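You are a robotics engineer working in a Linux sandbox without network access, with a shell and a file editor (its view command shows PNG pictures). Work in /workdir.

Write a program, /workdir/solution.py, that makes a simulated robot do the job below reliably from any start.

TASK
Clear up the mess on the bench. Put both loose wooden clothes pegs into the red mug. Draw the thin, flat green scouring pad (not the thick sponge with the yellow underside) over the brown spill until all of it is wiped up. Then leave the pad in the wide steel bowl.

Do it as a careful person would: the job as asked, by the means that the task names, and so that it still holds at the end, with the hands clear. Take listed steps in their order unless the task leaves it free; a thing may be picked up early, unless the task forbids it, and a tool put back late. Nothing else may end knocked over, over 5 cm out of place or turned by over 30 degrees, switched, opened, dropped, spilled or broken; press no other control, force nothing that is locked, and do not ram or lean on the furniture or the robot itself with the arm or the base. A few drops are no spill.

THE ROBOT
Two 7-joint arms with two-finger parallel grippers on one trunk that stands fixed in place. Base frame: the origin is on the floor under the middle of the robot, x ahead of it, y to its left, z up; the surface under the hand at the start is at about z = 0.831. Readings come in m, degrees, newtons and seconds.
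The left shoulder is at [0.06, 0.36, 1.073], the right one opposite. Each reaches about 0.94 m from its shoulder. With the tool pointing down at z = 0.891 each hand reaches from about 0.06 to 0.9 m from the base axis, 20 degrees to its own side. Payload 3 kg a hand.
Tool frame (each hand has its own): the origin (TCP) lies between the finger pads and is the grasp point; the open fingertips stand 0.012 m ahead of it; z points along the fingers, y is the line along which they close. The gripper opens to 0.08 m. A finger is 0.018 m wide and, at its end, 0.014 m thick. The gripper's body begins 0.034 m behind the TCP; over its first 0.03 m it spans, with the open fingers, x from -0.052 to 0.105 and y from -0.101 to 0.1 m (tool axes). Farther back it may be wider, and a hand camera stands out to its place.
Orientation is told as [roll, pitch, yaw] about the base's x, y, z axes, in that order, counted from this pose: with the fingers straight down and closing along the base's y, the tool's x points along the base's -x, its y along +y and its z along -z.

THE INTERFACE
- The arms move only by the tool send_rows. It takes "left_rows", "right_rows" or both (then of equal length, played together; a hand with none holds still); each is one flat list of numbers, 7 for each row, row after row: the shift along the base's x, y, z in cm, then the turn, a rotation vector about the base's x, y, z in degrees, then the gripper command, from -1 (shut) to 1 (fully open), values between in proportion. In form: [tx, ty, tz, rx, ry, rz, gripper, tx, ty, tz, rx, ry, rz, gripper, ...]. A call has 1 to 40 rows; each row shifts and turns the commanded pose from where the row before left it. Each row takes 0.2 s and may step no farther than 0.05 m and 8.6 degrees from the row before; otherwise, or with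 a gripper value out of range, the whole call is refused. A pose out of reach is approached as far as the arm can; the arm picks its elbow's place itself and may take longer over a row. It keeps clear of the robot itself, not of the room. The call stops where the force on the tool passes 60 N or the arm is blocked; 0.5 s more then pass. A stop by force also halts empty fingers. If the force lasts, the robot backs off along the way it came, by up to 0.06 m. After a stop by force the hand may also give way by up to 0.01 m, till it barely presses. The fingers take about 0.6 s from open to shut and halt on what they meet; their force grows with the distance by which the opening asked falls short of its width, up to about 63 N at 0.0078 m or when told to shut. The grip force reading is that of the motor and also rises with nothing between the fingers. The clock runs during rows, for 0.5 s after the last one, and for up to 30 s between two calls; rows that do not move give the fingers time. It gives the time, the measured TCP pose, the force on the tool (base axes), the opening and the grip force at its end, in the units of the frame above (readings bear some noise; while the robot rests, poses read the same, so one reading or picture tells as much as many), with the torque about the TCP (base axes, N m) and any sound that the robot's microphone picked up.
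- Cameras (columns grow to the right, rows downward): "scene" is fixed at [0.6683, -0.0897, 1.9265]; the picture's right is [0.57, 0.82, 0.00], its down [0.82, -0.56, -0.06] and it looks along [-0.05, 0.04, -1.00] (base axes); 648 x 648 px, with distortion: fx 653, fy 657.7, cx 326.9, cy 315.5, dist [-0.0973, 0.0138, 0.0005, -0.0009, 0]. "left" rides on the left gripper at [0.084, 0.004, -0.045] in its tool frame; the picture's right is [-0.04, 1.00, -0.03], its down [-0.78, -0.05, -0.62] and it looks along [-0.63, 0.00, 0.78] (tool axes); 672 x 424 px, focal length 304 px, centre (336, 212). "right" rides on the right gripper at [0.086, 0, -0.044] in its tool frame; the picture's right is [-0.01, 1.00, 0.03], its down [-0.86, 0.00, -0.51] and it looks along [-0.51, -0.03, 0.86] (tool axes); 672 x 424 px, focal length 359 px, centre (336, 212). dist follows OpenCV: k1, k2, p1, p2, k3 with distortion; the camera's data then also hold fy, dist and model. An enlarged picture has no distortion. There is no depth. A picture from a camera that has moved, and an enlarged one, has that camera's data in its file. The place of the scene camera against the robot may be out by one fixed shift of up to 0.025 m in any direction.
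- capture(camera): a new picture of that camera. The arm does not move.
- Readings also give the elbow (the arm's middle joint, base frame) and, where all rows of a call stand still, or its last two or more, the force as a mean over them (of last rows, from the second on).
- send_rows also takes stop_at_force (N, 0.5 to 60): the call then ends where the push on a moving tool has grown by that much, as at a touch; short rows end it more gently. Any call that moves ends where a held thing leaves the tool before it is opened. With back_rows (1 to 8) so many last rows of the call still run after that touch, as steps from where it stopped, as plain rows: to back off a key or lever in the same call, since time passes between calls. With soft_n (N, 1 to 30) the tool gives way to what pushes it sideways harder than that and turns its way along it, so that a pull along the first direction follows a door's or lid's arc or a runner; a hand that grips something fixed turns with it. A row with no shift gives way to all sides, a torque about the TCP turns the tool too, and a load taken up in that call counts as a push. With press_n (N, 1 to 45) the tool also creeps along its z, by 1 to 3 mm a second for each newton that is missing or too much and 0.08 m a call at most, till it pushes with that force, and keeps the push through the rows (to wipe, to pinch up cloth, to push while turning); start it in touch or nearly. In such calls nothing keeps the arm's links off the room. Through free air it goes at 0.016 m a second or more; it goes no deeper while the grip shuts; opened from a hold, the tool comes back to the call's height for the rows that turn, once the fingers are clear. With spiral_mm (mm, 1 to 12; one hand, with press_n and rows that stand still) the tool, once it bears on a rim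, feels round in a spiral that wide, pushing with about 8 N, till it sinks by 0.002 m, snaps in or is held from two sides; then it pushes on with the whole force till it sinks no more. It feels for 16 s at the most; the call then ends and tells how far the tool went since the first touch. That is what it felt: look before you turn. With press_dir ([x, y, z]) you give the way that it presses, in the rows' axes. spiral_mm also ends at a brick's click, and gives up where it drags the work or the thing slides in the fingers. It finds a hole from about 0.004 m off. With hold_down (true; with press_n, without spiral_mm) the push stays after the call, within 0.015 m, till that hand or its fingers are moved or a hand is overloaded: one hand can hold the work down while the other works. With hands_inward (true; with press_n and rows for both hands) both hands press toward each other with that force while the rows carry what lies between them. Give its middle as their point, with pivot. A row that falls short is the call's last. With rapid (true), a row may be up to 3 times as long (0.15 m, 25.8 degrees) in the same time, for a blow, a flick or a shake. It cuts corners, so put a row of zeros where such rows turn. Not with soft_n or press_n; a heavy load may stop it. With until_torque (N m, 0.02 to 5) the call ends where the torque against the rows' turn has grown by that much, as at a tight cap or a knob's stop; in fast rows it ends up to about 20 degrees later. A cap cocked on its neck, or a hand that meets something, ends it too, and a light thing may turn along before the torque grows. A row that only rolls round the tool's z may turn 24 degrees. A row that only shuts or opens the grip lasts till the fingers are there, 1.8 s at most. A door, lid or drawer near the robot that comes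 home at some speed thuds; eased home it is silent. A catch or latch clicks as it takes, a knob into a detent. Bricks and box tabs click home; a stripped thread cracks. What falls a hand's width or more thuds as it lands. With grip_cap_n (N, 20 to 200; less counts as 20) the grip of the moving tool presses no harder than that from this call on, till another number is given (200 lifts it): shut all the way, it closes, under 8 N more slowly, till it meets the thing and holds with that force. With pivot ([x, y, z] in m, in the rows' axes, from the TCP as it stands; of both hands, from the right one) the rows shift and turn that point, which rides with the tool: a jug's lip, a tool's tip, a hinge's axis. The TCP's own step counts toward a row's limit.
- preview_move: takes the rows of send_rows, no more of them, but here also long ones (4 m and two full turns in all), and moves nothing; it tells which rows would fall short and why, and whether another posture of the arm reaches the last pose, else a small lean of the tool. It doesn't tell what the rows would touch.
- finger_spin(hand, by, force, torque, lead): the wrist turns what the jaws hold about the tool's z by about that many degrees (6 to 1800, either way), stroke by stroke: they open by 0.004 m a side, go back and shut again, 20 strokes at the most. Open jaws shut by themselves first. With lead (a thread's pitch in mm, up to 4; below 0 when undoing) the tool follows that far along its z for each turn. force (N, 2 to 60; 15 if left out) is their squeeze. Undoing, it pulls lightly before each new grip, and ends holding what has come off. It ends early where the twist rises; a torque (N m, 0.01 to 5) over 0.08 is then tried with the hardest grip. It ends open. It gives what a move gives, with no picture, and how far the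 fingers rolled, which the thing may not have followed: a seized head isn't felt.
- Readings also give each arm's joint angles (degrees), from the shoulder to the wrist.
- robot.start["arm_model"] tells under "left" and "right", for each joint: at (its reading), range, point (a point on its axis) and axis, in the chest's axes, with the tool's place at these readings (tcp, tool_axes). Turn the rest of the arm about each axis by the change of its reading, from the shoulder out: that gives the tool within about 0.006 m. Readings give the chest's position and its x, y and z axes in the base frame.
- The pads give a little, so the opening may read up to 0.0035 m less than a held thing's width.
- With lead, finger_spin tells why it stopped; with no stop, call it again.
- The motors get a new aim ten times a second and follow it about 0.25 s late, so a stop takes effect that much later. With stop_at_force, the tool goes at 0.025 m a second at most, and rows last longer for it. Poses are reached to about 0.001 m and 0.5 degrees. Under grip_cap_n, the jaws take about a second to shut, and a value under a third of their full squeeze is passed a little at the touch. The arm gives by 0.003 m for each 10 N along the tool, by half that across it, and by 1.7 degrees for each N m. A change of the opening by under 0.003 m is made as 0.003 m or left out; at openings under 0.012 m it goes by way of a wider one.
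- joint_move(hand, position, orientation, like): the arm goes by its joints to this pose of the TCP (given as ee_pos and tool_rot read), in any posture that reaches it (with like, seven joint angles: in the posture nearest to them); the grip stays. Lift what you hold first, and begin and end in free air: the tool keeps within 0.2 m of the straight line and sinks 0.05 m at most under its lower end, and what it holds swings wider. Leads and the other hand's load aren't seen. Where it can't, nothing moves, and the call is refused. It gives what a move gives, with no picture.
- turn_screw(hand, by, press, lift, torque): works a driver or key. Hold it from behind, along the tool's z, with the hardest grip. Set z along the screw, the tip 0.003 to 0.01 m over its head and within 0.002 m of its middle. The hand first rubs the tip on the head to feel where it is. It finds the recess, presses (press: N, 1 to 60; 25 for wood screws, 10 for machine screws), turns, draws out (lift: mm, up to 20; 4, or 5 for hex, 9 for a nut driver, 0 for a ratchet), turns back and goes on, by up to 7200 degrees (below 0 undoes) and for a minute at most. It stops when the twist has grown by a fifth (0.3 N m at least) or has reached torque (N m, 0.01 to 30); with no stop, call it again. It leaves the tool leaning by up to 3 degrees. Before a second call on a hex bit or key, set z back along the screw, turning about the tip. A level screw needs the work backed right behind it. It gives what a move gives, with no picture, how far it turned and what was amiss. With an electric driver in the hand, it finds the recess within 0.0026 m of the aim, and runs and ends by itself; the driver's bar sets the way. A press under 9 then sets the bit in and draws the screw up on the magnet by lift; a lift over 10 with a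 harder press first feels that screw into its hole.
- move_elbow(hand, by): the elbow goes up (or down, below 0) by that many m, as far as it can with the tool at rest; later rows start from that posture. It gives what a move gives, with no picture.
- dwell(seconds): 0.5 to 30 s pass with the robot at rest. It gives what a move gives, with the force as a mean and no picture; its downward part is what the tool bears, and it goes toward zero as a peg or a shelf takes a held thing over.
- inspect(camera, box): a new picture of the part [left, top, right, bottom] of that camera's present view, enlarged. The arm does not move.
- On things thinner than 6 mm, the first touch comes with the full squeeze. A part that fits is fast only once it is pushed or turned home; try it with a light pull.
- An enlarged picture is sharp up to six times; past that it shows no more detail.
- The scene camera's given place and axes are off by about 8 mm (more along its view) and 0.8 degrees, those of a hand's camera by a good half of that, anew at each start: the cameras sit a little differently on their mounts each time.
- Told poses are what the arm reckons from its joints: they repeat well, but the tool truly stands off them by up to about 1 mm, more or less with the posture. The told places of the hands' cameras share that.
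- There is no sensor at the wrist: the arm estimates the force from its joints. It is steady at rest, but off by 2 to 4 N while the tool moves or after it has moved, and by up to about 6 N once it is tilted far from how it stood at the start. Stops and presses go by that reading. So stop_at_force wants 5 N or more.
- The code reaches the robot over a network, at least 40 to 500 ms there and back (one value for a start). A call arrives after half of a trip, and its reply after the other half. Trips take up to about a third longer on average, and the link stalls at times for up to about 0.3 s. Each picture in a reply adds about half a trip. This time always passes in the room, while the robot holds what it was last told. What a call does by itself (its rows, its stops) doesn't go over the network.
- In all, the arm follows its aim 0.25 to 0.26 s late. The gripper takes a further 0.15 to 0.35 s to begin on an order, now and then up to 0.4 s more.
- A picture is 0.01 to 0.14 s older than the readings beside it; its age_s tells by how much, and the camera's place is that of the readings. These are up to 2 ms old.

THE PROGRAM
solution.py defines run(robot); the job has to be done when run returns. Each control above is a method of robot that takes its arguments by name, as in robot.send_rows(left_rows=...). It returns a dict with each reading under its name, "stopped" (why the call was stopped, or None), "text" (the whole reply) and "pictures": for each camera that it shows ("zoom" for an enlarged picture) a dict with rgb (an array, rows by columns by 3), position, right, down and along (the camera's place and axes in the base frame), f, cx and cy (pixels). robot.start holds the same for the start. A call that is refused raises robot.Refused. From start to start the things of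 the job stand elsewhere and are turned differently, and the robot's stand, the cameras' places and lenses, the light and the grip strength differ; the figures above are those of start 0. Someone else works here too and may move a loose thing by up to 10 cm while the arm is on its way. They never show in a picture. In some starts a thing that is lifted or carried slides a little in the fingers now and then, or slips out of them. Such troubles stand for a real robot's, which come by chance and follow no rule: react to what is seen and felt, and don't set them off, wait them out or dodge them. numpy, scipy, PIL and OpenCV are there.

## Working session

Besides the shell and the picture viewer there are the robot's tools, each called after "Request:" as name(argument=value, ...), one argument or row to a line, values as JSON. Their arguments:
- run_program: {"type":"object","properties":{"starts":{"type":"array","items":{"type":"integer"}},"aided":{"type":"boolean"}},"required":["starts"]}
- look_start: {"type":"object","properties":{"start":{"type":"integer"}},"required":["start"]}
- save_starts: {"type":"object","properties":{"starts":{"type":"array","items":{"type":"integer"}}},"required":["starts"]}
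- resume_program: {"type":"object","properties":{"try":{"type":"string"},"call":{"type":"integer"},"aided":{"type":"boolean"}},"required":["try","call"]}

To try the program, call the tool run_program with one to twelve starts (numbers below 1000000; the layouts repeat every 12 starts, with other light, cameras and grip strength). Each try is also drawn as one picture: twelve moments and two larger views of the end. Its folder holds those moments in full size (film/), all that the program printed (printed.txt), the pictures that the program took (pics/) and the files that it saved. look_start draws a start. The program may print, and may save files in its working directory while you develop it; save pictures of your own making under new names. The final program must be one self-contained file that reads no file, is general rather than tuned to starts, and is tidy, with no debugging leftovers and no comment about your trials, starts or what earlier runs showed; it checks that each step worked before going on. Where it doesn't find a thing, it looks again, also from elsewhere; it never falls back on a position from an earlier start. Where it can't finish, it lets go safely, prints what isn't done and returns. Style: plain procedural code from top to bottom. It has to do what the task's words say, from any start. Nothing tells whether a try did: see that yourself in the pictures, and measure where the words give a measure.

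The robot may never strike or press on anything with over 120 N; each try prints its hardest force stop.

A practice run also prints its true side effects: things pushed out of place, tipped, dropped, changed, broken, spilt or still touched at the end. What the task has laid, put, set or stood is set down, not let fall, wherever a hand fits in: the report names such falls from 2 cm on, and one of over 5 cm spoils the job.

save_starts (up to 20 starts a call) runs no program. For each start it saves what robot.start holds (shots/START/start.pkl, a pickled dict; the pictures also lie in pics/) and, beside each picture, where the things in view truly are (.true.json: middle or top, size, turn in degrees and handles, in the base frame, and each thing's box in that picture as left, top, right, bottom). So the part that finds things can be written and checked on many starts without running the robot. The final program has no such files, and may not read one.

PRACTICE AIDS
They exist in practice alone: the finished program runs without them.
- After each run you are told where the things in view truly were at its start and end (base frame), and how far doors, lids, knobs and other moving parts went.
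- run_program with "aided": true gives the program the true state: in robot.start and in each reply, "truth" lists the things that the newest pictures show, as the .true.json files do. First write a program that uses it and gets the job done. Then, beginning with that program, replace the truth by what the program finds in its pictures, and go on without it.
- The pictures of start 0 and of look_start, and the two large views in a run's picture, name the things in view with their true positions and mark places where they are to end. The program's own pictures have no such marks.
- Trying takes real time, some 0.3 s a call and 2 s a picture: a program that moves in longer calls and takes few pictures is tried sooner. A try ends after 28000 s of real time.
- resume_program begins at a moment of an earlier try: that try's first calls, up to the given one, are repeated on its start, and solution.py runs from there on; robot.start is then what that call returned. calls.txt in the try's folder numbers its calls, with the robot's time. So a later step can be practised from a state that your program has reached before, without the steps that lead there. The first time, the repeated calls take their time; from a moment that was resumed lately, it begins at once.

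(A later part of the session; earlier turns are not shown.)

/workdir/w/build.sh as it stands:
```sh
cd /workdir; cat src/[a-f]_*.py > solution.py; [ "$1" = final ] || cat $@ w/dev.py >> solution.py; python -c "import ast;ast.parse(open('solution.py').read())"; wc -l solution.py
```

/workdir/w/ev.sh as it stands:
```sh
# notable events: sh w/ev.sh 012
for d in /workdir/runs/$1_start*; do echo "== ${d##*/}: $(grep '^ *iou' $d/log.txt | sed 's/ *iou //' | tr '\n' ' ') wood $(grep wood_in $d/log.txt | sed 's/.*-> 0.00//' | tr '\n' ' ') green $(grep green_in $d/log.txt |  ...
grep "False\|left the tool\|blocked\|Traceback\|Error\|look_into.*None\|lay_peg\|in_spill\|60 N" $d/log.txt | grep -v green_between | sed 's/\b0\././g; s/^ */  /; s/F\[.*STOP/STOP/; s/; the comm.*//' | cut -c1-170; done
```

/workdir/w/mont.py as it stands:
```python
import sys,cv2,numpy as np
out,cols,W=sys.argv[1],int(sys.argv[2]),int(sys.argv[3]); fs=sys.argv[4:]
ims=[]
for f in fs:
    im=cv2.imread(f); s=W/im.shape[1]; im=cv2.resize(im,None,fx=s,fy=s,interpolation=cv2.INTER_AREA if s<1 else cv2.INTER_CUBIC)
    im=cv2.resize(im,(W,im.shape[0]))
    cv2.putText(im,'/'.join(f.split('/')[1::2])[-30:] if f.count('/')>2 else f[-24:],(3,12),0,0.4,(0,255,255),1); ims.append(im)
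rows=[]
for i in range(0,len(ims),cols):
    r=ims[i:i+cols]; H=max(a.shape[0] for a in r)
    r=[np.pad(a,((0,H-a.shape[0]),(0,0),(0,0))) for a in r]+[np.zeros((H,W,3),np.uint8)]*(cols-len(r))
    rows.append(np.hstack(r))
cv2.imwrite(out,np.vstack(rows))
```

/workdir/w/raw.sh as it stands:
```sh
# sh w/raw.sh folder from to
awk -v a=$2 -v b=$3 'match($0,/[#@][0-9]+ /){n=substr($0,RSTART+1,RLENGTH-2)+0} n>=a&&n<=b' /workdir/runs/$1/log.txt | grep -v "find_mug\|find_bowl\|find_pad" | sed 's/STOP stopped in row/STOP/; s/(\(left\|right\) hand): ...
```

Request:
run_program(
  starts=[72,73,74,75,76,77,78,79,80,81,82,83],
)

```text
start 72: the program ran to its end; ended at 251 s after 116 calls; force stops 0; side effects: none; picture: runs/027_start72/film.png
truly, at the start (base frame, m): clothes peg middle [0.747, 0.051, 0.836], turned -52.0 degrees; bath mug middle [0.623, 0.251, 0.89], turned -62.0 degrees; clothes peg middle [0.523, -0.107, 0.836], turned 70.0 degrees; scouring pad middle [0.678, -0.107, 0.836]; steel bowl middle [0.723, -0.365, 0.877], turned -180.0 degrees; peg jaw middle [0.519, -0.101, 0.836], turned to -0.0 degrees (shut 0.0, open 14.0); soap box lid middle [0.599, 0.404, 0.845], turned -180.0 degrees; bar of soap middle [0.83, 0.219, 0.848], turned 178.0 degrees; bar of soap middle [0.834, 0.168, 0.848], turned -177.0 degrees
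truly, at the end (base frame, m): clothes peg middle [0.637, 0.237, 0.84], turned -61.0 degrees; bath mug middle [0.623, 0.251, 0.89], turned -62.0 degrees; clothes peg middle [0.628, 0.228, 0.848], turned 88.0 degrees; scouring pad middle [0.725, -0.364, 0.875]; steel bowl middle [0.723, -0.365, 0.877], turned -180.0 degrees
truly, parts that move: peg jaw turns from 0 (shut) to 14 (open) degrees: -0 at the start, -0 to -0 on the way, -0 at the end; peg jaw turns from 0 (shut) to 14 (open) degrees: -0 at the start, -0 to -0 on the way, -0 at the end; peg jaw turns from 0 (shut) to 14 (open) degrees: -0 at the start, -0 to -0 on the way, -0 at the end; right bench cupboard door turns from 0 (shut) to 108 (open) degrees: 0 at the start, 0 to 0 on the way, 0 at the end; peg jaw turns from 0 (shut) to 14 (open) degrees: -0 at the start, -0 to -0 on the way, -0 at the end; peg jaw turns from 0 (shut) to 14 (open) degrees: -0 at the start, -0 to -0 on the way, -0 at the end; peg jaw turns from 0 (shut) to 14 (open) degrees: -0 at the start, -0 to -0 on the way, -0 at the end; peg jaw turns from 0 (shut) to 14 (open) degrees: -0 at the start, -0 to -0 on the way, -0 at the end
Done.

start 73: the program ran to its end; ended at 234 s after 110 calls; force stops 0; side effects: none; picture: runs/027_start73/film.png
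truly, at the start (base frame, m): clothes peg middle [0.626, 0.069, 0.834], turned -157.0 degrees; bath mug middle [0.544, 0.214, 0.887], turned 64.0 degrees; clothes peg middle [0.532, -0.121, 0.834], turned -154.0 degrees; scouring pad middle [0.678, -0.025, 0.833]; steel bowl middle [0.701, -0.348, 0.875], turned 178.0 degrees; peg jaw middle [0.624, 0.062, 0.833], turned to -0.0 degrees (shut 0.0, open 14.0); peg jaw middle [0.53, -0.128, 0.833], turned to -0.0 degrees (shut 0.0, open 14.0)
truly, at the end (base frame, m): clothes peg middle [0.56, 0.23, 0.838], turned -132.0 degrees; bath mug middle [0.544, 0.214, 0.887], turned 64.0 degrees; clothes peg middle [0.55, 0.247, 0.843], turned -156.0 degrees; scouring pad middle [0.701, -0.35, 0.872]; steel bowl middle [0.701, -0.348, 0.875], turned 178.0 degrees
truly, parts that move: peg jaw turns from 0 (shut) to 14 (open) degrees: -0 at the start, -0 to -0 on the way, -0 at the end; peg jaw turns from 0 (shut) to 14 (open) degrees: -0 at the start, -0 to -0 on the way, -0 at the end; peg jaw turns from 0 (shut) to 14 (open) degrees: -0 at the start, -0 to -0 on the way, -0 at the end; top bench chest drawer slides from 0 (shut) to 535 (open) mm: -0 at the start, -0 to -0 on the way, -0 at the end; right bench cupboard door turns from 0 (shut) to 108 (open) degrees: 0 at the start, 0 to 0 on the way, 0 at the end; peg jaw turns from 0 (shut) to 14 (open) degrees: -0 at the start, -0 to -0 on the way, -0 at the end; peg jaw turns from 0 (shut) to 14 (open) degrees: -0 at the start, -0 to -0 on the way, -0 at the end; peg jaw turns from 0 (shut) to 14 (open) degrees: -0 at the start, -0 to -0 on the way, -0 at the end
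Done.

start 74: the program ran to its end; ended at 274 s after 122 calls; force stops 0; side effects: none; picture: runs/027_start74/film.png
truly, at the start (base frame, m): clothes peg middle [0.692, 0.088, 0.832], turned -1.0 degrees; bath mug middle [0.589, 0.301, 0.885], turned -95.0 degrees; clothes peg middle [0.535, -0.055, 0.832], turned 107.0 degrees; scouring pad middle [0.683, -0.071, 0.831]; steel bowl middle [0.754, -0.29, 0.873], turned -175.0 degrees; peg jaw middle [0.697, 0.094, 0.831], turned to -0.0 degrees (shut 0.0, open 14.0); bar of soap middle [0.814, 0.302, 0.843], turned -177.0 degrees; soap box lid middle [0.583, 0.513, 0.84], turned -173.0 degrees; bar of soap middle [0.822, 0.251, 0.843], turned -172.0 degrees; soap saucer middle [0.818, 0.276, 0.833], turned -175.0 degrees
truly, at the end (base frame, m): clothes peg middle [0.582, 0.276, 0.836], turned -32.0 degrees; bath mug middle [0.589, 0.301, 0.885], turned -95.0 degrees; clothes peg middle [0.606, 0.282, 0.843], turned 100.0 degrees; scouring pad middle [0.756, -0.289, 0.87]; steel bowl middle [0.754, -0.29, 0.873], turned -175.0 degrees
truly, parts that move: peg jaw turns from 0 (shut) to 14 (open) degrees: -0 at the start, -0 to -0 on the way, -0 at the end; peg jaw turns from 0 (shut) to 14 (open) degrees: -0 at the start, -0 to -0 on the way, -0 at the end; peg jaw turns from 0 (shut) to 14 (open) degrees: -0 at the start, -0 to -0 on the way, -0 at the end; right bench cupboard door turns from 0 (shut) to 108 (open) degrees: 0 at the start, 0 to 0 on the way, 0 at the end; top bench chest drawer slides from 0 (shut) to 535 (open) mm: 0 at the start, 0 to 0 on the way, 0 at the end; peg jaw turns from 0 (shut) to 14 (open) degrees: -0 at the start, -0 to -0 on the way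, -0 at the end; peg jaw turns from 0 (shut) to 14 (open) degrees: -0 at the start, -0 to -0 on the way, -0 at the end; peg jaw turns from 0 (shut) to 14 (open) degrees: -0 at the start, -0 to -0 on the way, -0 at the end
Done.

start 75: the program ran to its end; ended at 282 s after 116 calls; force stops 0; side effects: none; picture: runs/027_start75/film.png
truly, at the start (base frame, m): clothes peg middle [0.803, -0.113, 0.837], turned -24.0 degrees; bath mug middle [0.657, 0.23, 0.89], turned -154.0 degrees; clothes peg middle [0.599, 0.105, 0.837], turned -9.0 degrees; scouring pad middle [0.625, -0.089, 0.836]; steel bowl middle [0.711, -0.325, 0.878], turned 177.0 degrees
truly, at the end (base frame, m): clothes peg middle [0.638, 0.233, 0.841], turned -2.0 degrees; bath mug middle [0.657, 0.23, 0.89], turned -154.0 degrees; clothes peg middle [0.64, 0.211, 0.841], turned 19.0 degrees; scouring pad middle [0.722, -0.326, 0.875]; steel bowl middle [0.711, -0.325, 0.878], turned 177.0 degrees
truly, parts that move: peg jaw turns from 0 (shut) to 14 (open) degrees: -0 at the start, -0 to -0 on the way, -0 at the end; peg jaw turns from 0 (shut) to 14 (open) degrees: -0 at the start, -0 to -0 on the way, -0 at the end; top bench chest drawer slides from 0 (shut) to 535 (open) mm: -0 at the start, -0 to -0 on the way, -0 at the end; soap dispenser pump slides from 0 (shut) to 13 (open) mm: -0 at the start, -0 to -0 on the way, -0 at the end; peg jaw turns from 0 (shut) to 14 (open) degrees: -0 at the start, -0 to -0 on the way, -0 at the end; peg jaw turns from 0 (shut) to 14 (open) degrees: -0 at the start, -0 to -0 on the way, -0 at the end; peg jaw turns from 0 (shut) to 14 (open) degrees: -0 at the start, -0 to -0 on the way, -0 at the end; peg jaw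 turns from 0 (shut) to 14 (open) degrees: -0 at the start, -0 to -0 on the way, -0 at the end
Done.

start 76: the program ran to its end; ended at 304 s after 122 calls; force stops 0; side effects: none; picture: runs/027_start76/film.png
truly, at the start (base frame, m): clothes peg middle [0.925, 0.097, 0.843], turned -33.0 degrees; bath mug middle [0.644, 0.322, 0.896], turned 123.0 degrees; clothes peg middle [0.558, 0.167, 0.843], turned 65.0 degrees; scouring pad middle [0.625, -0.049, 0.842]; steel bowl middle [0.702, -0.286, 0.884], turned 175.0 degrees; peg jaw middle [0.555, 0.173, 0.842], turned to -0.0 degrees (shut 0.0, open 14.0)
truly, at the end (base frame, m): clothes peg middle [0.624, 0.339, 0.85], turned 118.0 degrees; bath mug middle [0.644, 0.322, 0.896], turned 123.0 degrees; clothes peg middle [0.649, 0.345, 0.847], turned 103.0 degrees; scouring pad middle [0.705, -0.286, 0.881]; steel bowl middle [0.702, -0.286, 0.884], turned 175.0 degrees
truly, parts that move: peg jaw turns from 0 (shut) to 14 (open) degrees: -0 at the start, -0 to 5.4 on the way, -0 at the end; peg jaw turns from 0 (shut) to 14 (open) degrees: -0 at the start, -0 to -0 on the way, -0 at the end; peg jaw turns from 0 (shut) to 14 (open) degrees: -0 at the start, -0 to -0 on the way, -0 at the end; peg jaw turns from 0 (shut) to 14 (open) degrees: -0 at the start, -0 to -0 on the way, -0 at the end; right bench cupboard door turns from 0 (shut) to 108 (open) degrees: 0 at the start, 0 to 0 on the way, 0 at the end; peg jaw turns from 0 (shut) to 14 (open) degrees: -0 at the start, -0 to -0 on the way, -0 at the end; peg jaw turns from 0 (shut) to 14 (open) degrees: -0 at the start, -0 to -0 on the way, -0 at the end; peg jaw turns from 0 (shut) to 14 (open) degrees: -0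 at the start, -0 to -0 on the way, -0 at the end
Done.

start 77: the program ran to its end; ended at 266 s after 106 calls; force stops 0; side effects: none; picture: runs/027_start77/film.png
truly, at the start (base frame, m): clothes peg middle [0.768, 0.051, 0.832], turned -6.0 degrees; bath mug middle [0.643, 0.265, 0.886], turned -68.0 degrees; clothes peg middle [0.822, -0.103, 0.832], turned -90.0 degrees; scouring pad middle [0.676, -0.007, 0.831]; steel bowl middle [0.792, -0.312, 0.873], turned -178.0 degrees; soap box lid middle [0.649, 0.455, 0.841], turned -178.0 degrees
truly, at the end (base frame, m): clothes peg middle [0.649, 0.25, 0.836], turned -3.0 degrees; bath mug middle [0.643, 0.265, 0.886], turned -68.0 degrees; clothes peg middle [0.649, 0.238, 0.843], turned -62.0 degrees; scouring pad middle [0.793, -0.312, 0.871]; steel bowl middle [0.792, -0.312, 0.873], turned -178.0 degrees
truly, parts that move: peg jaw turns from 0 (shut) to 14 (open) degrees: -0 at the start, -0 to -0 on the way, -0 at the end; peg jaw turns from 0 (shut) to 14 (open) degrees: -0 at the start, -0 to -0 on the way, -0 at the end; top bench chest drawer slides from 0 (shut) to 535 (open) mm: -0 at the start, -0 to -0 on the way, -0 at the end; second bench chest drawer slides from 0 (shut) to 535 (open) mm: 0 at the start, 0 to 0 on the way, 0 at the end; peg jaw turns from 0 (shut) to 14 (open) degrees: -0 at the start, -0 to -0 on the way, -0 at the end; peg jaw turns from 0 (shut) to 14 (open) degrees: -0 at the start, -0 to -0 on the way, -0 at the end; peg jaw turns from 0 (shut) to 14 (open) degrees: -0 at the start, -0 to -0 on the way, -0 at the end; peg jaw turns from 0 (shut) to 14 (open) degrees: -0 at the start, -0 to -0 on the way, -0 at the end
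Done.

start 78: the program ran to its end; ended at 352 s after 139 calls; force stops 0; side effects: none; picture: runs/027_start78/film.png
truly, at the start (base frame, m): clothes peg middle [0.747, 0.011, 0.834], turned 82.0 degrees; bath mug middle [0.538, 0.234, 0.888], turned 24.0 degrees; clothes peg middle [0.556, 0.106, 0.834], turned 167.0 degrees; scouring pad middle [0.609, -0.02, 0.833]; steel bowl middle [0.716, -0.278, 0.875], turned -178.0 degrees; soap box lid middle [0.625, 0.511, 0.843], turned -161.0 degrees; bar of soap middle [0.806, 0.31, 0.846], turned 180.0 degrees; bar of soap middle [0.812, 0.258, 0.846], turned -175.0 degrees; peg jaw middle [0.55, 0.102, 0.834], turned to -0.0 degrees (shut 0.0, open 14.0); soap saucer middle [0.809, 0.284, 0.836], turned -178.0 degrees
truly, at the end (base frame, m): clothes peg middle [0.562, 0.233, 0.838], turned 25.0 degrees; bath mug middle [0.538, 0.234, 0.888], turned 24.0 degrees; clothes peg middle [0.565, 0.259, 0.844], turned 157.0 degrees; scouring pad middle [0.718, -0.276, 0.873]; steel bowl middle [0.716, -0.278, 0.875], turned -178.0 degrees
truly, parts that move: peg jaw turns from 0 (shut) to 14 (open) degrees: -0 at the start, -0 to -0 on the way, -0 at the end; peg jaw turns from 0 (shut) to 14 (open) degrees: -0 at the start, -0 to -0 on the way, -0 at the end; peg jaw turns from 0 (shut) to 14 (open) degrees: -0 at the start, -0 to -0 on the way, -0 at the end; top bench chest drawer slides from 0 (shut) to 535 (open) mm: 0 at the start, 0 to 0 on the way, 0 at the end; right bench cupboard door turns from 0 (shut) to 108 (open) degrees: 0 at the start, 0 to 0 on the way, 0 at the end; peg jaw turns from 0 (shut) to 14 (open) degrees: -0 at the start, -0 to -0 on the way, -0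 at the end; peg jaw turns from 0 (shut) to 14 (open) degrees: -0 at the start, -0 to -0 on the way, -0 at the end; peg jaw turns from 0 (shut) to 14 (open) degrees: -0 at the start, -0 to -0 on the way, -0 at the end
Done.

start 79: the program ran to its end; ended at 253 s after 108 calls; force stops 0; side effects: none; picture: runs/027_start79/film.png
truly, at the start (base frame, m): clothes peg middle [0.532, -0.044, 0.849], turned 99.0 degrees; bath mug middle [0.672, 0.217, 0.902], turned 103.0 degrees; clothes peg middle [0.567, 0.063, 0.849], turned -45.0 degrees; scouring pad middle [0.653, -0.073, 0.848]; steel bowl middle [0.701, -0.304, 0.89], turned 177.0 degrees; soap box lid middle [0.615, 0.471, 0.857], turned 177.0 degrees; peg jaw middle [0.575, 0.063, 0.848], turned to -0.0 degrees (shut 0.0, open 14.0); bar of soap middle [0.837, 0.275, 0.86], turned 175.0 degrees; bar of soap middle [0.839, 0.223, 0.86], turned -180.0 degrees
truly, at the end (base frame, m): clothes peg middle [0.679, 0.25, 0.862], turned 132.0 degrees; bath mug middle [0.672, 0.217, 0.902], turned 103.0 degrees; clothes peg middle [0.665, 0.234, 0.853], turned -21.0 degrees; scouring pad middle [0.701, -0.306, 0.887]; steel bowl middle [0.701, -0.304, 0.89], turned 177.0 degrees
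truly, parts that move: peg jaw turns from 0 (shut) to 14 (open) degrees: -0 at the start, -0 to -0 on the way, -0 at the end; peg jaw turns from 0 (shut) to 14 (open) degrees: -0 at the start, -0 to -0 on the way, -0 at the end; peg jaw turns from 0 (shut) to 14 (open) degrees: -0 at the start, -0 to -0 on the way, -0 at the end; top bench chest drawer slides from 0 (shut) to 535 (open) mm: -0 at the start, -0 to -0 on the way, -0 at the end; right bench cupboard door turns from 0 (shut) to 108 (open) degrees: 0 at the start, 0 to 0 on the way, 0 at the end; peg jaw turns from 0 (shut) to 14 (open) degrees: -0 at the start, -0 to -0 on the way, -0 at the end; peg jaw turns from 0 (shut) to 14 (open) degrees: -0 at the start, -0 to -0 on the way, -0 at the end; peg jaw turns from 0 (shut) to 14 (open) degrees: -0 at the start, -0 to -0 on the way, -0 at the end
Done.

start 80: the program ran to its end; ended at 236 s after 108 calls; force stops 0; side effects: none; picture: runs/027_start80/film.png
truly, at the start (base frame, m): clothes peg middle [0.67, 0.106, 0.845], turned -37.0 degrees; bath mug middle [0.646, 0.267, 0.899], turned 99.0 degrees; clothes peg middle [0.51, 0.105, 0.845], turned 75.0 degrees; scouring pad middle [0.687, -0.077, 0.845]; steel bowl middle [0.716, -0.3, 0.886], turned -179.0 degrees; peg jaw middle [0.506, 0.111, 0.845], turned to -0.0 degrees (shut 0.0, open 14.0); peg jaw middle [0.677, 0.107, 0.845], turned to -0.0 degrees (shut 0.0, open 14.0); soap box lid middle [0.594, 0.486, 0.854], turned -159.0 degrees; bar of soap middle [0.811, 0.286, 0.857], turned 179.0 degrees; bar of soap middle [0.817, 0.235, 0.857], turned -176.0 degrees; soap saucer middle [0.814, 0.26, 0.847], turned -179.0 degrees; soap box middle [0.601,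 -0.533, 0.852], turned -89.0 degrees
truly, at the end (base frame, m): clothes peg middle [0.643, 0.286, 0.849], turned -14.0 degrees; bath mug middle [0.646, 0.268, 0.899], turned 99.0 degrees; clothes peg middle [0.643, 0.296, 0.859], turned 73.0 degrees; scouring pad middle [0.71, -0.297, 0.884]; steel bowl middle [0.716, -0.3, 0.886], turned -179.0 degrees
truly, parts that move: peg jaw turns from 0 (shut) to 14 (open) degrees: -0 at the start, -0 to -0 on the way, -0 at the end; peg jaw turns from 0 (shut) to 14 (open) degrees: -0 at the start, -0 to -0 on the way, -0 at the end; top bench chest drawer slides from 0 (shut) to 535 (open) mm: -0 at the start, -0 to -0 on the way, -0 at the end; right bench cupboard door turns from 0 (shut) to 108 (open) degrees: 0 at the start, 0 to 0 on the way, 0 at the end; second bench chest drawer slides from 0 (shut) to 535 (open) mm: 0 at the start, 0 to 0 on the way, 0 at the end; peg jaw turns from 0 (shut) to 14 (open) degrees: -0 at the start, -0 to -0 on the way, -0 at the end; peg jaw turns from 0 (shut) to 14 (open) degrees: -0 at the start, -0 to -0 on the way, -0 at the end; peg jaw turns from 0 (shut) to 14 (open) degrees: -0 at the start, -0 to -0 on the way, -0 at the end
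Done.

start 81: the program ran to its end; ended at 213 s after 98 calls; force stops 0; side effects: none; picture: runs/027_start81/film.png
truly, at the start (base frame, m): clothes peg middle [0.765, -0.019, 0.85], turned -128.0 degrees; bath mug middle [0.611, 0.154, 0.903], turned -72.0 degrees; clothes peg middle [0.828, 0.113, 0.85], turned 45.0 degrees; scouring pad middle [0.601, -0.017, 0.849]; steel bowl middle [0.701, -0.287, 0.891], turned 175.0 degrees; peg jaw middle [0.828, 0.12, 0.849], turned to -0.0 degrees (shut 0.0, open 14.0); bar of soap middle [0.861, 0.234, 0.861], turned 178.0 degrees; bar of soap middle [0.862, 0.285, 0.861], turned 173.0 degrees; soap saucer middle [0.861, 0.259, 0.851], turned 175.0 degrees; soap box lid middle [0.649, 0.491, 0.858], turned 175.0 degrees; soap box middle [0.561, -0.506, 0.856], turned -95.0 degrees; peg jaw middle [0.766, -0.026, 0.849], turned to -0.0 degrees (shut 0.0, open 14.0)
truly, at the end (base frame, m): clothes peg middle [0.605, 0.144, 0.854], turned -133.0 degrees; bath mug middle [0.611, 0.153, 0.903], turned -72.0 degrees; clothes peg middle [0.622, 0.129, 0.854], turned 34.0 degrees; scouring pad middle [0.702, -0.285, 0.888]; steel bowl middle [0.701, -0.287, 0.891], turned 175.0 degrees
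truly, parts that move: peg jaw turns from 0 (shut) to 14 (open) degrees: -0 at the start, -0 to -0 on the way, -0 at the end; peg jaw turns from 0 (shut) to 14 (open) degrees: -0 at the start, -0 to -0 on the way, -0 at the end; top bench chest drawer slides from 0 (shut) to 535 (open) mm: 0 at the start, 0 to 0 on the way, 0 at the end; second bench chest drawer slides from 0 (shut) to 535 (open) mm: 0 at the start, 0 to 0 on the way, 0 at the end; peg jaw turns from 0 (shut) to 14 (open) degrees: -0 at the start, -0 to -0 on the way, -0 at the end; peg jaw turns from 0 (shut) to 14 (open) degrees: -0 at the start, -0 to -0 on the way, -0 at the end; peg jaw turns from 0 (shut) to 14 (open) degrees: -0 at the start, -0 to -0 on the way, -0 at the end; peg jaw turns from 0 (shut) to 14 (open) degrees: -0 at the start, -0 to -0 on the way, -0 at the end
Done.

start 82: the program ran to its end; ended at 202 s after 92 calls; force stops 0; side effects: none; picture: runs/027_start82/film.png
truly, at the start (base frame, m): clothes peg middle [0.639, 0.167, 0.836], turned -133.0 degrees; bath mug middle [0.6, 0.289, 0.889], turned -37.0 degrees; clothes peg middle [0.745, 0.143, 0.836], turned 84.0 degrees; scouring pad middle [0.642, -0.054, 0.835]; steel bowl middle [0.72, -0.288, 0.877], turned -178.0 degrees; peg jaw middle [0.64, 0.16, 0.835], turned to -0.0 degrees (shut 0.0, open 14.0); bar of soap middle [0.804, 0.301, 0.847], turned -180.0 degrees; bar of soap middle [0.81, 0.249, 0.847], turned -175.0 degrees; soap box lid middle [0.581, 0.512, 0.845], turned 165.0 degrees; soap saucer middle [0.807, 0.275, 0.837], turned -178.0 degrees; peg jaw middle [0.74, 0.148, 0.835], turned to -0.0 degrees (shut 0.0, open 14.0); khaki wiping cloth middle [0.878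, -0.304, 0.803], its own corners [[0.84, -0.224, 0.716], [0.867, -0.347, 0.704], [0.905, -0.392, 0.831], [0.904, -0.261, 0.831]], 18% lying open
truly, at the end (base frame, m): clothes peg middle [0.611, 0.276, 0.839], turned -107.0 degrees; bath mug middle [0.599, 0.289, 0.889], turned -37.0 degrees; clothes peg middle [0.632, 0.27, 0.84], turned 66.0 degrees; scouring pad middle [0.719, -0.287, 0.874]; steel bowl middle [0.72, -0.288, 0.877], turned -178.0 degrees
truly, parts that move: peg jaw turns from 0 (shut) to 14 (open) degrees: -0 at the start, -0 to -0 on the way, -0 at the end; peg jaw turns from 0 (shut) to 14 (open) degrees: -0 at the start, -0 to -0 on the way, -0 at the end; top bench chest drawer slides from 0 (shut) to 535 (open) mm: -0 at the start, -0 to -0 on the way, -0 at the end; peg jaw turns from 0 (shut) to 14 (open) degrees: -0 at the start, -0 to -0 on the way, -0 at the end; peg jaw turns from 0 (shut) to 14 (open) degrees: -0 at the start, -0 to -0 on the way, -0 at the end; peg jaw turns from 0 (shut) to 14 (open) degrees: -0 at the start, -0 to -0 on the way, -0 at the end; peg jaw turns from 0 (shut) to 14 (open) degrees: -0 at the start, -0 to -0 on the way, -0 at the end; peg jaw turns from 0 (shut) to 14 (open) degrees: -0 at the start, -0 to -0 on the way, -0 at the end
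Done.

start 83: the program ran to its end; ended at 350 s after 150 calls; force stops 0; side effects: none; picture: runs/027_start83/film.png
truly, at the start (base frame, m): clothes peg middle [0.497, 0.19, 0.847], turned -161.0 degrees; bath mug middle [0.636, 0.254, 0.9], turned -175.0 degrees; clothes peg middle [0.524, 0.266, 0.847], turned -144.0 degrees; scouring pad middle [0.616, -0.031, 0.846]; steel bowl middle [0.727, -0.265, 0.888], turned -177.0 degrees; peg jaw middle [0.523, 0.259, 0.846], turned to -0.0 degrees (shut 0.0, open 14.0); peg jaw middle [0.495, 0.183, 0.846], turned to -0.0 degrees (shut 0.0, open 14.0); soap box lid middle [0.612, 0.483, 0.855], turned -121.0 degrees
truly, at the end (base frame, m): clothes peg middle [0.619, 0.24, 0.853], turned -149.0 degrees; bath mug middle [0.633, 0.256, 0.9], turned -174.0 degrees; clothes peg middle [0.61, 0.251, 0.851], turned -153.0 degrees; scouring pad middle [0.723, -0.274, 0.885]; steel bowl middle [0.727, -0.265, 0.888], turned -177.0 degrees
truly, parts that move: peg jaw turns from 0 (shut) to 14 (open) degrees: -0 at the start, -0 to -0 on the way, -0 at the end; peg jaw turns from 0 (shut) to 14 (open) degrees: -0 at the start, -0 to -0 on the way, -0 at the end; right bench cupboard door turns from 0 (shut) to 108 (open) degrees: 0 at the start, 0 to 0 on the way, 0 at the end; top bench chest drawer slides from 0 (shut) to 535 (open) mm: -0 at the start, -0 to -0 on the way, -0 at the end; peg jaw turns from 0 (shut) to 14 (open) degrees: -0 at the start, -0 to -0 on the way, -0 at the end; peg jaw turns from 0 (shut) to 14 (open) degrees: -0 at the start, -0 to -0 on the way, -0 at the end; peg jaw turns from 0 (shut) to 14 (open) degrees: -0 at the start, -0 to -0 on the way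, -0 at the end; peg jaw turns from 0 (shut) to 14 (open) degrees: -0 at the start, -0 to -0 on the way, -0 at the end
Done.
```

```bash
cd /workdir && cp -r src w/src_v5 && sh w/build.sh final && sh w/ev.sh 027; python w/mont.py w/m.png 4 400 $(for d in runs/027_start*; do python w/shots.py rest_of_spill $d | awk '{print $NF}'; done)
```

```text
1193 solution.py
== 027_start72: mug 0.80 mug 0.99 pad 1.00 pad 1.00  wood 08 20  green 146  rest 0.0  costs ll0.5 ll0.0 ll0.2 ll0.0 sr3.1 sr2.7 ll0.6 ll0.4 dr0.6 dr0.5 lr0.2 lr0.0 
  grip_peg() -> False
  holds_pad(right) -> False
  holds_pad(left) -> False
  holds_pad(right) -> False
== 027_start73: mug 0.70 mug 0.98 pad 0.98 pad 1.00  wood 10 19  green 144  rest 0.0  costs lr0.7 lr1.4 sl3.4 sl2.9 ll1.9 ll1.6 dr0.5 dr0.5 lr0.1 lr0.0 
  holds_pad(right) -> False
  holds_pad(left) -> False
  holds_pad(right) -> False
== 027_start74: mug 0.77 mug 0.55 pad 1.00 pad 1.00  wood 00 07 17  green 142  rest 0.0  costs ll0.0 ll0.0 ll0.3 ll0.2 sl2.8 sl2.5 ll2.3 ll1.8 dl1.7 dl1.6 lr0.4 lr0.1 
  #19 l t=47.3 n=12 [.649 .153 1.022] [-.1, -.1, -.1] STOP stopped in row 8 (left hand): the held thing left the tool
  release_in_mug() -> False
  holds_pad(right) -> False
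  holds_pad(left) -> False
  holds_pad(right) -> False
== 027_start75: mug 0.97 mug 0.98 pad 1.00 pad 1.00  wood 08 18  green 147  rest 0.0  costs sr5.4 sr6.0 ll0.0 ll0.0 ll8.2 sl7.4 ll0.2 ll0.0 dr1.7 dr1.1 lr0.6 lr0.1 
  holds_pad(right) -> False
  holds_pad(left) -> False
  holds_pad(right) -> False
== 027_start76: mug 0.70 mug 0.98 pad 1.00 pad 0.99  wood 12 10 18  green 141  rest 0.0  costs ll2.7 ll3.1 sl13.9 sl11.7 ll0.0 ll0.0 ll0.3 ll0.0 dl2.0 dl1.1 lr0.3 lr0.1 
  #53 l t=141.5 n=13 [.735 .107 1.017] [-.2, .2, -4.9] STOP stopped in row 6 (left hand): the held thing left the tool
  release_in_mug() -> False
  holds_pad(right) -> False
  holds_pad(left) -> False
  holds_pad(right) -> False
== 027_start77: mug 0.86 mug 0.60 pad 1.00 pad 1.00  wood 07 15  green 136  rest 0.0  costs ll0.0 ll0.0 sr5.6 sr6.9 ll2.3 ll1.6 dr4.3 dr3.9 lr0.4 lr0.1 
  holds_pad(right) -> False
  holds_pad(left) -> False
  holds_pad(right) -> False
== 027_start78: mug 0.54 mug 0.98 pad 1.00 pad 1.00  wood 03 08 20  green 149  rest 0.0  costs lr1.1 lr0.9 lr0.9 lr0.5 lr5.8 sr4.9 lr0.5 lr0.0 lr2.0 lr1.7 dl1.3 dl1.3 lr0.2 lr0.0 
  #20 r t=53.0 n=14 [.715 .041 1.018] [-.2, -.2, 64.2] STOP stopped in row 7 (right hand): the held thing left the tool
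  release_in_mug() -> False
  grip_peg() -> False
  holds_pad(right) -> False
  holds_pad(left) -> False
  holds_pad(right) -> False
== 027_start79: mug 0.97 mug 0.96 pad 1.00 pad 1.00  wood 09 16  green 147  rest 0.0  costs ll2.6 ll2.2 sl3.6 sl2.6 ll1.3 ll0.9 dl2.5 dl2.5 lr0.4 lr0.1 
  holds_pad(right) -> False
  holds_pad(left) -> False
  holds_pad(right) -> False
== 027_start80: mug 0.98 mug 0.79 pad 0.92 pad 0.98  wood 08 17  green 144  rest 0.0  costs ll0.6 ll0.7 sr2.6 sr2.1 ll0.4 ll0.1 dl1.5 dl1.3 lr0.2 lr0.0 
  holds_pad(right) -> False
  holds_pad(left) -> False
  holds_pad(right) -> False
== 027_start81: mug 0.98 mug 0.98 pad 1.00 pad 1.00  wood 09 15  green 144  rest 0.0  costs lr0.2 lr0.1 ll0.8 ll0.8 dr5.9 dr4.0 lr0.7 lr0.8 
  holds_pad(right) -> False
  holds_pad(left) -> False
  holds_pad(right) -> False
== 027_start82: mug 1.00 mug 0.87 pad 1.00 pad 1.00  wood 11 19  green 154  rest 0.0  costs ll0.9 ll0.4 ll3.3 ll5.1 dl1.5 dl0.9 lr0.3 lr0.0 
  holds_pad(right) -> False
  holds_pad(left) -> False
  holds_pad(right) -> False
== 027_start83: mug 0.64 mug 0.97 pad 1.00 pad 0.99  wood 09 16  green 138  rest 0.0  costs sr5.6 sr5.5 ll1.9 ll1.4 ml11.7 ml11.4 sl3.6 sl2.9 ll1.3 ll1.6 dl1.8 dl1.7 lr0.4 lr0.1 
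  holds_pad(right) -> False
  holds_pad(left) -> False
  holds_pad(right) -> False
```

View /workdir/w/m.png

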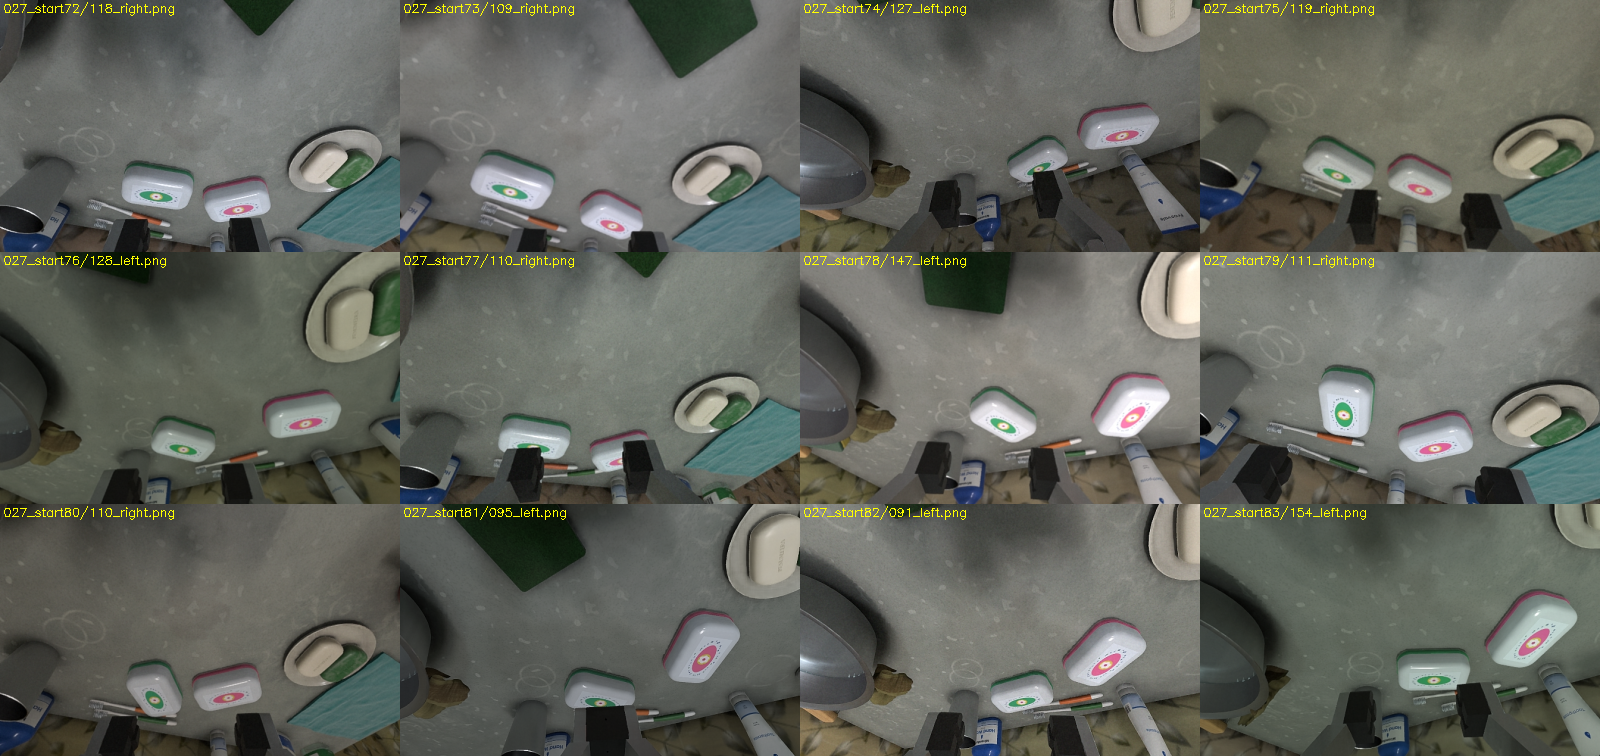

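```bash
cd /workdir && sed -i 's/ holds_pad / /' w/dev.py; grep -c "left the tool" runs/0*/log.txt | grep -v ":0" | tr '\n' ' '; echo; for p in 74:19 76:53 78:20; do s=${p%:*}; n=${p#*:}; sh w/raw.sh 027_start$s $((n-2)) $((n+8)) | grep "^#$((n-2))\|^#$((n-1))\|^#$n\|^nt" | sed 's/^nt.*pegs/pegs/' | cut -c1-140; done; grep -n "GRIP_FORCE," w/src_v*/a_head.py; grep -h -B1 "grip_peg() -> True" runs/027*/log.txt | grep -o "w=[0-9.]* g=[0-9.]*" | sed 's/w=0.0//; s/ g=/:/' | tr '\n' ' '
```

```text
runs/008_start49/log.txt:3 runs/008_start50/log.txt:1 runs/008_start51/log.txt:3 runs/009_start5/log.txt:2 runs/011_start15/log.txt:1 runs/012_start66/log.txt:1 runs/027_start74/log.txt:1 runs/027_start76/log.txt:1 runs/027_start78/log.txt:1 
#17 l t=41.7 n=10 [.690 .090 .839] [.0 .2 .0] F[-.1 1.0 .6] w=.046 g=.0 j7=28.6 ['saf'] STOP 9 
#18 l t=45.1 n=1 [.690 .090 .839] [.0 .2 .0] F[.1 .2 1.1] w=.0121 g=21.1 j7=28.6 ['grip_cap_n'] 
#19 l t=47.3 n=12 [.649 .153 1.022] [-.1 -.1 -.1] F[-1.0 -.7 .5] w=.0005 g=.1 j7=21.5  STOP 8 the held thing left the tool
pegs([.528 -.054 -73],[.631 .117 -38])
pegs([.631 .117 -38],[.534 -.059 -74])
#51 l t=137.3 n=10 [.737 .103 .850] [.1 -.1 -4.9] F[-1.8 -3.8 1.8] w=.0464 g=.0 j7=25.5 ['saf'] STOP 8 
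#52 l t=139.7 n=1 [.737 .103 .850] [.1 -.1 -4.9] F[-1.5 -3.8 1.2] w=.0121 g=19.6 j7=25.5 ['grip_cap_n'] 
#53 l t=141.5 n=13 [.735 .107 1.017] [-.2 .2 -4.9] F[-1.6 -2.4 -1.1] w=.0 g=6.5 j7=22.4  STOP 6 the held thing left the tool
pegs([.716 .048 82])
pegs([.716 .048 82])
#18 r t=48.2 n=1 [.743 .007 .841] [.0 .1 64.3] F[.1 -.6 -.2] w=.0122 g=16.8 j7=-34.1 ['grip_cap_n'] 
#19 l t=50.9 n=9 [.359 .551 1.299] [-.2 -4.0 -.3] F[1.8 -.4 -1.0] w=.0199 g=.1 j7=-19.9  
#20 r t=53.0 n=14 [.715 .041 1.018] [-.2 -.2 64.2] F[.1 2.1 -.1] w=.0065 g=.0 j7=-31.0  STOP 7 the held thing left the tool
pegs([.557 .100 -13],[.776 -.030 15])
w/src_v2/a_head.py:43:PEG_GRIP_FORCE, WALL_GRIP_FORCE, DRAG_FORCE, PINCH_FORCE = 50, 20, 8, 17
w/src_v3/a_head.py:43:PEG_GRIP_FORCE, WALL_GRIP_FORCE, DRAG_FORCE, PINCH_FORCE = 50, 20, 8, 17
w/src_v4/a_head.py:43:GRIP_FORCE, DRAG_FORCE, PINCH_FORCE = 20, 8, 17
w/src_v5/a_head.py:43:GRIP_FORCE, DRAG_FORCE, PINCH_FORCE = 20, 8, 17
12:21.6 12:21.5 121:17.8 121:18.1 121:21.1 121:20.6 121:20.1 121:15.9 121:16.4 121:17.8 121:19.6 121:20.5 12:19.5 12:19.2 122:16.8 122:16.7 122:16.8 122:21.1 122:14.7 119:17.3 122:17.4 122:19.3 122:19.8 12:17.3 12:17.3 121:22.7 121:21.9 
```

```bash
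cd /workdir && sh w/build.sh final && md5sum solution.py && grep -n "open(\|truth\|pickle\|print(" solution.py; sed -n '/^def failed/,/^def drag_pad/p;/^def slide/,/^def holds_peg/p;/^def shed_peg/,/^def let_pad/p;/^def stow_pad/,$p' solution.py
```

```text
1193 solution.py
ea1932776980a31168bd15262664e122  solution.py
102:def footprint(place, size, margin=0.0):
283:        ideal = footprint(place, PAD_SIZE, 0.002)
366:            if spill[footprint(bar, PEG_SIZE, 0.015)].any() and odd[footprint(bar, PEG_SIZE) & brown].mean() > 0.8]
586:        bare = bare | footprint(pad, PAD_SIZE, 0.012)
589:    elif job.pad is not None and (bare & nearer)[footprint(job.pad, PAD_SIZE)].mean() > 0.3:
598:    kept = [old for old in job.pegs if not nearer[footprint(old, PEG_SIZE)].all()
602:                        *(footprint(peg, PEG_SIZE, 0.012) for peg in pegs)], 0)
675:    flat = [footprint(place, size) for place, size in things if place is not None and place is not moved]
779:    return PAD_SIZE[2] * (job.pad is not None and footprint(job.pad, PAD_SIZE)[cell_of(peg)])
1190:        print("The robot refused a move:", refusal)
1193:    print("Not done: " + "; ".join(open_steps) if open_steps else "Done.")
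def failed(job, plan):
    """Note that a plan didn't work, so that the next one differs."""
    job.failures.append(plan)
    return False


def found_again(job, plan):
    """Whether the thing was found where a plan has failed before, so that it can't have been moved away then."""
    return any(distance(failure.place, plan.place) < 0.015 for failure in job.failures)


def set_fingers_down(job, plan, beyond=0.01):
    """Go down as planned. Tells whether the fingers came to the height expected."""
    job.opening[plan.hand] = plan.opening
    above = lower(job, plan.hand, plan.poses[0], beyond)
    return abs(above) < (0.006 if found_again(job, plan) else 0.004) or failed(job, plan)


def set_fingers_on_pad(job, plan):
    """Go down on the pad. Tells whether it lies there still; in the hand's shade that may not show at first."""
    if not set_fingers_down(job, plan):
        return False
    return found_again(job, plan) or pad_is_at(take_view(job, plan.hand), job.bench, plan.place) or failed(job, plan)


def drag_pad(job, plan):
def slide(job, plan):
    """Slide a peg, or a vessel by its wall, slowly along its route."""
    rise_from_touch = {"shift": 0.002, "press": -0.0015}
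    if plan.kind in (MUG.name, BOWL.name):
        job.homes.setdefault(plan.kind, getattr(job, plan.kind))
    if set_fingers_down(job, plan, beyond=0.01 if plan.kind in rise_from_touch else 0):
        set_grip(job, plan.hand, 0.0, grip_cap_n=GRIP_FORCE)
        z = pose_of(job, plan.hand)[2] + rise_from_touch.get(plan.kind, 0)
        if follow(job, plan.hand, raised(plan.poses, z), 0.005, stop_at_force=20):
            failed(job, plan)
        set_grip(job, plan.hand, min(plan.opening, 0.046))


def holds_peg(job, hand):
def shed_peg(job, hand, pose):
    """Let the peg go inside the mug and feel that it is gone. One that clings to a finger is tipped off on the rim."""
    rim = job.bench + MUG.height
    set_grip(job, hand, 0.028)
    set_grip(job, hand, 0.0)
    for shift in (0.028, -0.028, 0.034, -0.034):
        if holds_peg(job, hand):
            aside = pose + (*shift * direction(pose[5]), 0, 0, 0, 0)
            follow(job, hand, raised([pose, aside], rim + 0.025), 0.02)
            set_grip(job, hand, 0.024)
            follow(job, hand, [raised(aside, rim - 0.012), pose], 0.005, stop_at_force=6)
            set_grip(job, hand, 0.0)


def release_in_mug(job, plan):
    """Lower the held peg into the mug as far as the hand goes, and let go. Tells whether that was done."""
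    hand, earlier = plan.hand, None
    overhang = to_place(plan.poses[0, [0, 1, 5]], plan.place)[0]
    for _ in range(3):
        if not look_into(job, hand, MUG, 0.01) or not holds_peg(job, hand) or not reaches(job, hand, MUG):
            break
        found_twice, earlier = earlier is not None and distance(earlier, job.mug) < 0.01, job.mug
        pose = upright_pose(job, hand, job.mug, MUG.height - 0.028, pose_of(job, hand)[5])
        pose[:2] -= 0.7 * overhang * direction(pose[5])
        inside = lower(job, hand, pose) < 0.012 and holds_peg(job, hand)
        if inside and (found_twice or mug_is_at(take_view(job, hand), job.bench, job.mug)):
            shed_peg(job, hand, pose)
            return True
    return False


def holds_pad(job, hand):
    return job.opening[hand] == 0 and job.reading[hand + "_width"] > 0.0012


def pinch_pad(job, plan):
    """Pinch the pad up into a fold. Tells whether it hangs in the fingers."""
    hand = plan.hand
    set_grip(job, hand, FULL_OPENING, rows=3, grip_cap_n=200, **pressing(job, PINCH_FORCE))
    set_grip(job, hand, 0.0, rows=4, **pressing(job, PINCH_FORCE))
    follow(job, hand, raised(plan.poses[0], job.bench + PAD_HANG + 0.007), 0.02)
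    if holds_pad(job, hand):
        return True
    let_pad_unfold(job, hand)
    return failed(job, plan)


def let_pad_unfold(job, hand):
def stow_pad(job):
    """Leave the pad in the bowl. Tells whether it lies there."""
    for _ in range(10):
        if not survey(job, ["pad"]):
            break
        plan = come_over(job, plan_for_pad)
        if plan and plan.kind in (MUG.name, BOWL.name):
            slide(job, plan)
        elif plan and set_fingers_on_pad(job, plan):
            if plan.kind == "drag":
                drag_pad(job, plan)
            elif pinch_pad(job, plan) and release_in_bowl(job, plan):
                return True
    return False


def run(robot):
    job = new_job(robot)
    open_steps = {"the pegs are not both in the mug": clear_pegs,
                  "the spill is not wiped up": wipe_spill,
                  "the pad is not in the bowl": stow_pad}
    try:
        if touch_bench(job):
            for lack, step in list(open_steps.items()):
                if step(job):
                    del open_steps[lack]
                put_back(job, MUG)
                put_back(job, BOWL)
    except robot.Refused as refusal:
        print("The robot refused a move:", refusal)
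    let_go(job)
    withdraw(job)
    print("Not done: " + "; ".join(open_steps) if open_steps else "Done.")
```

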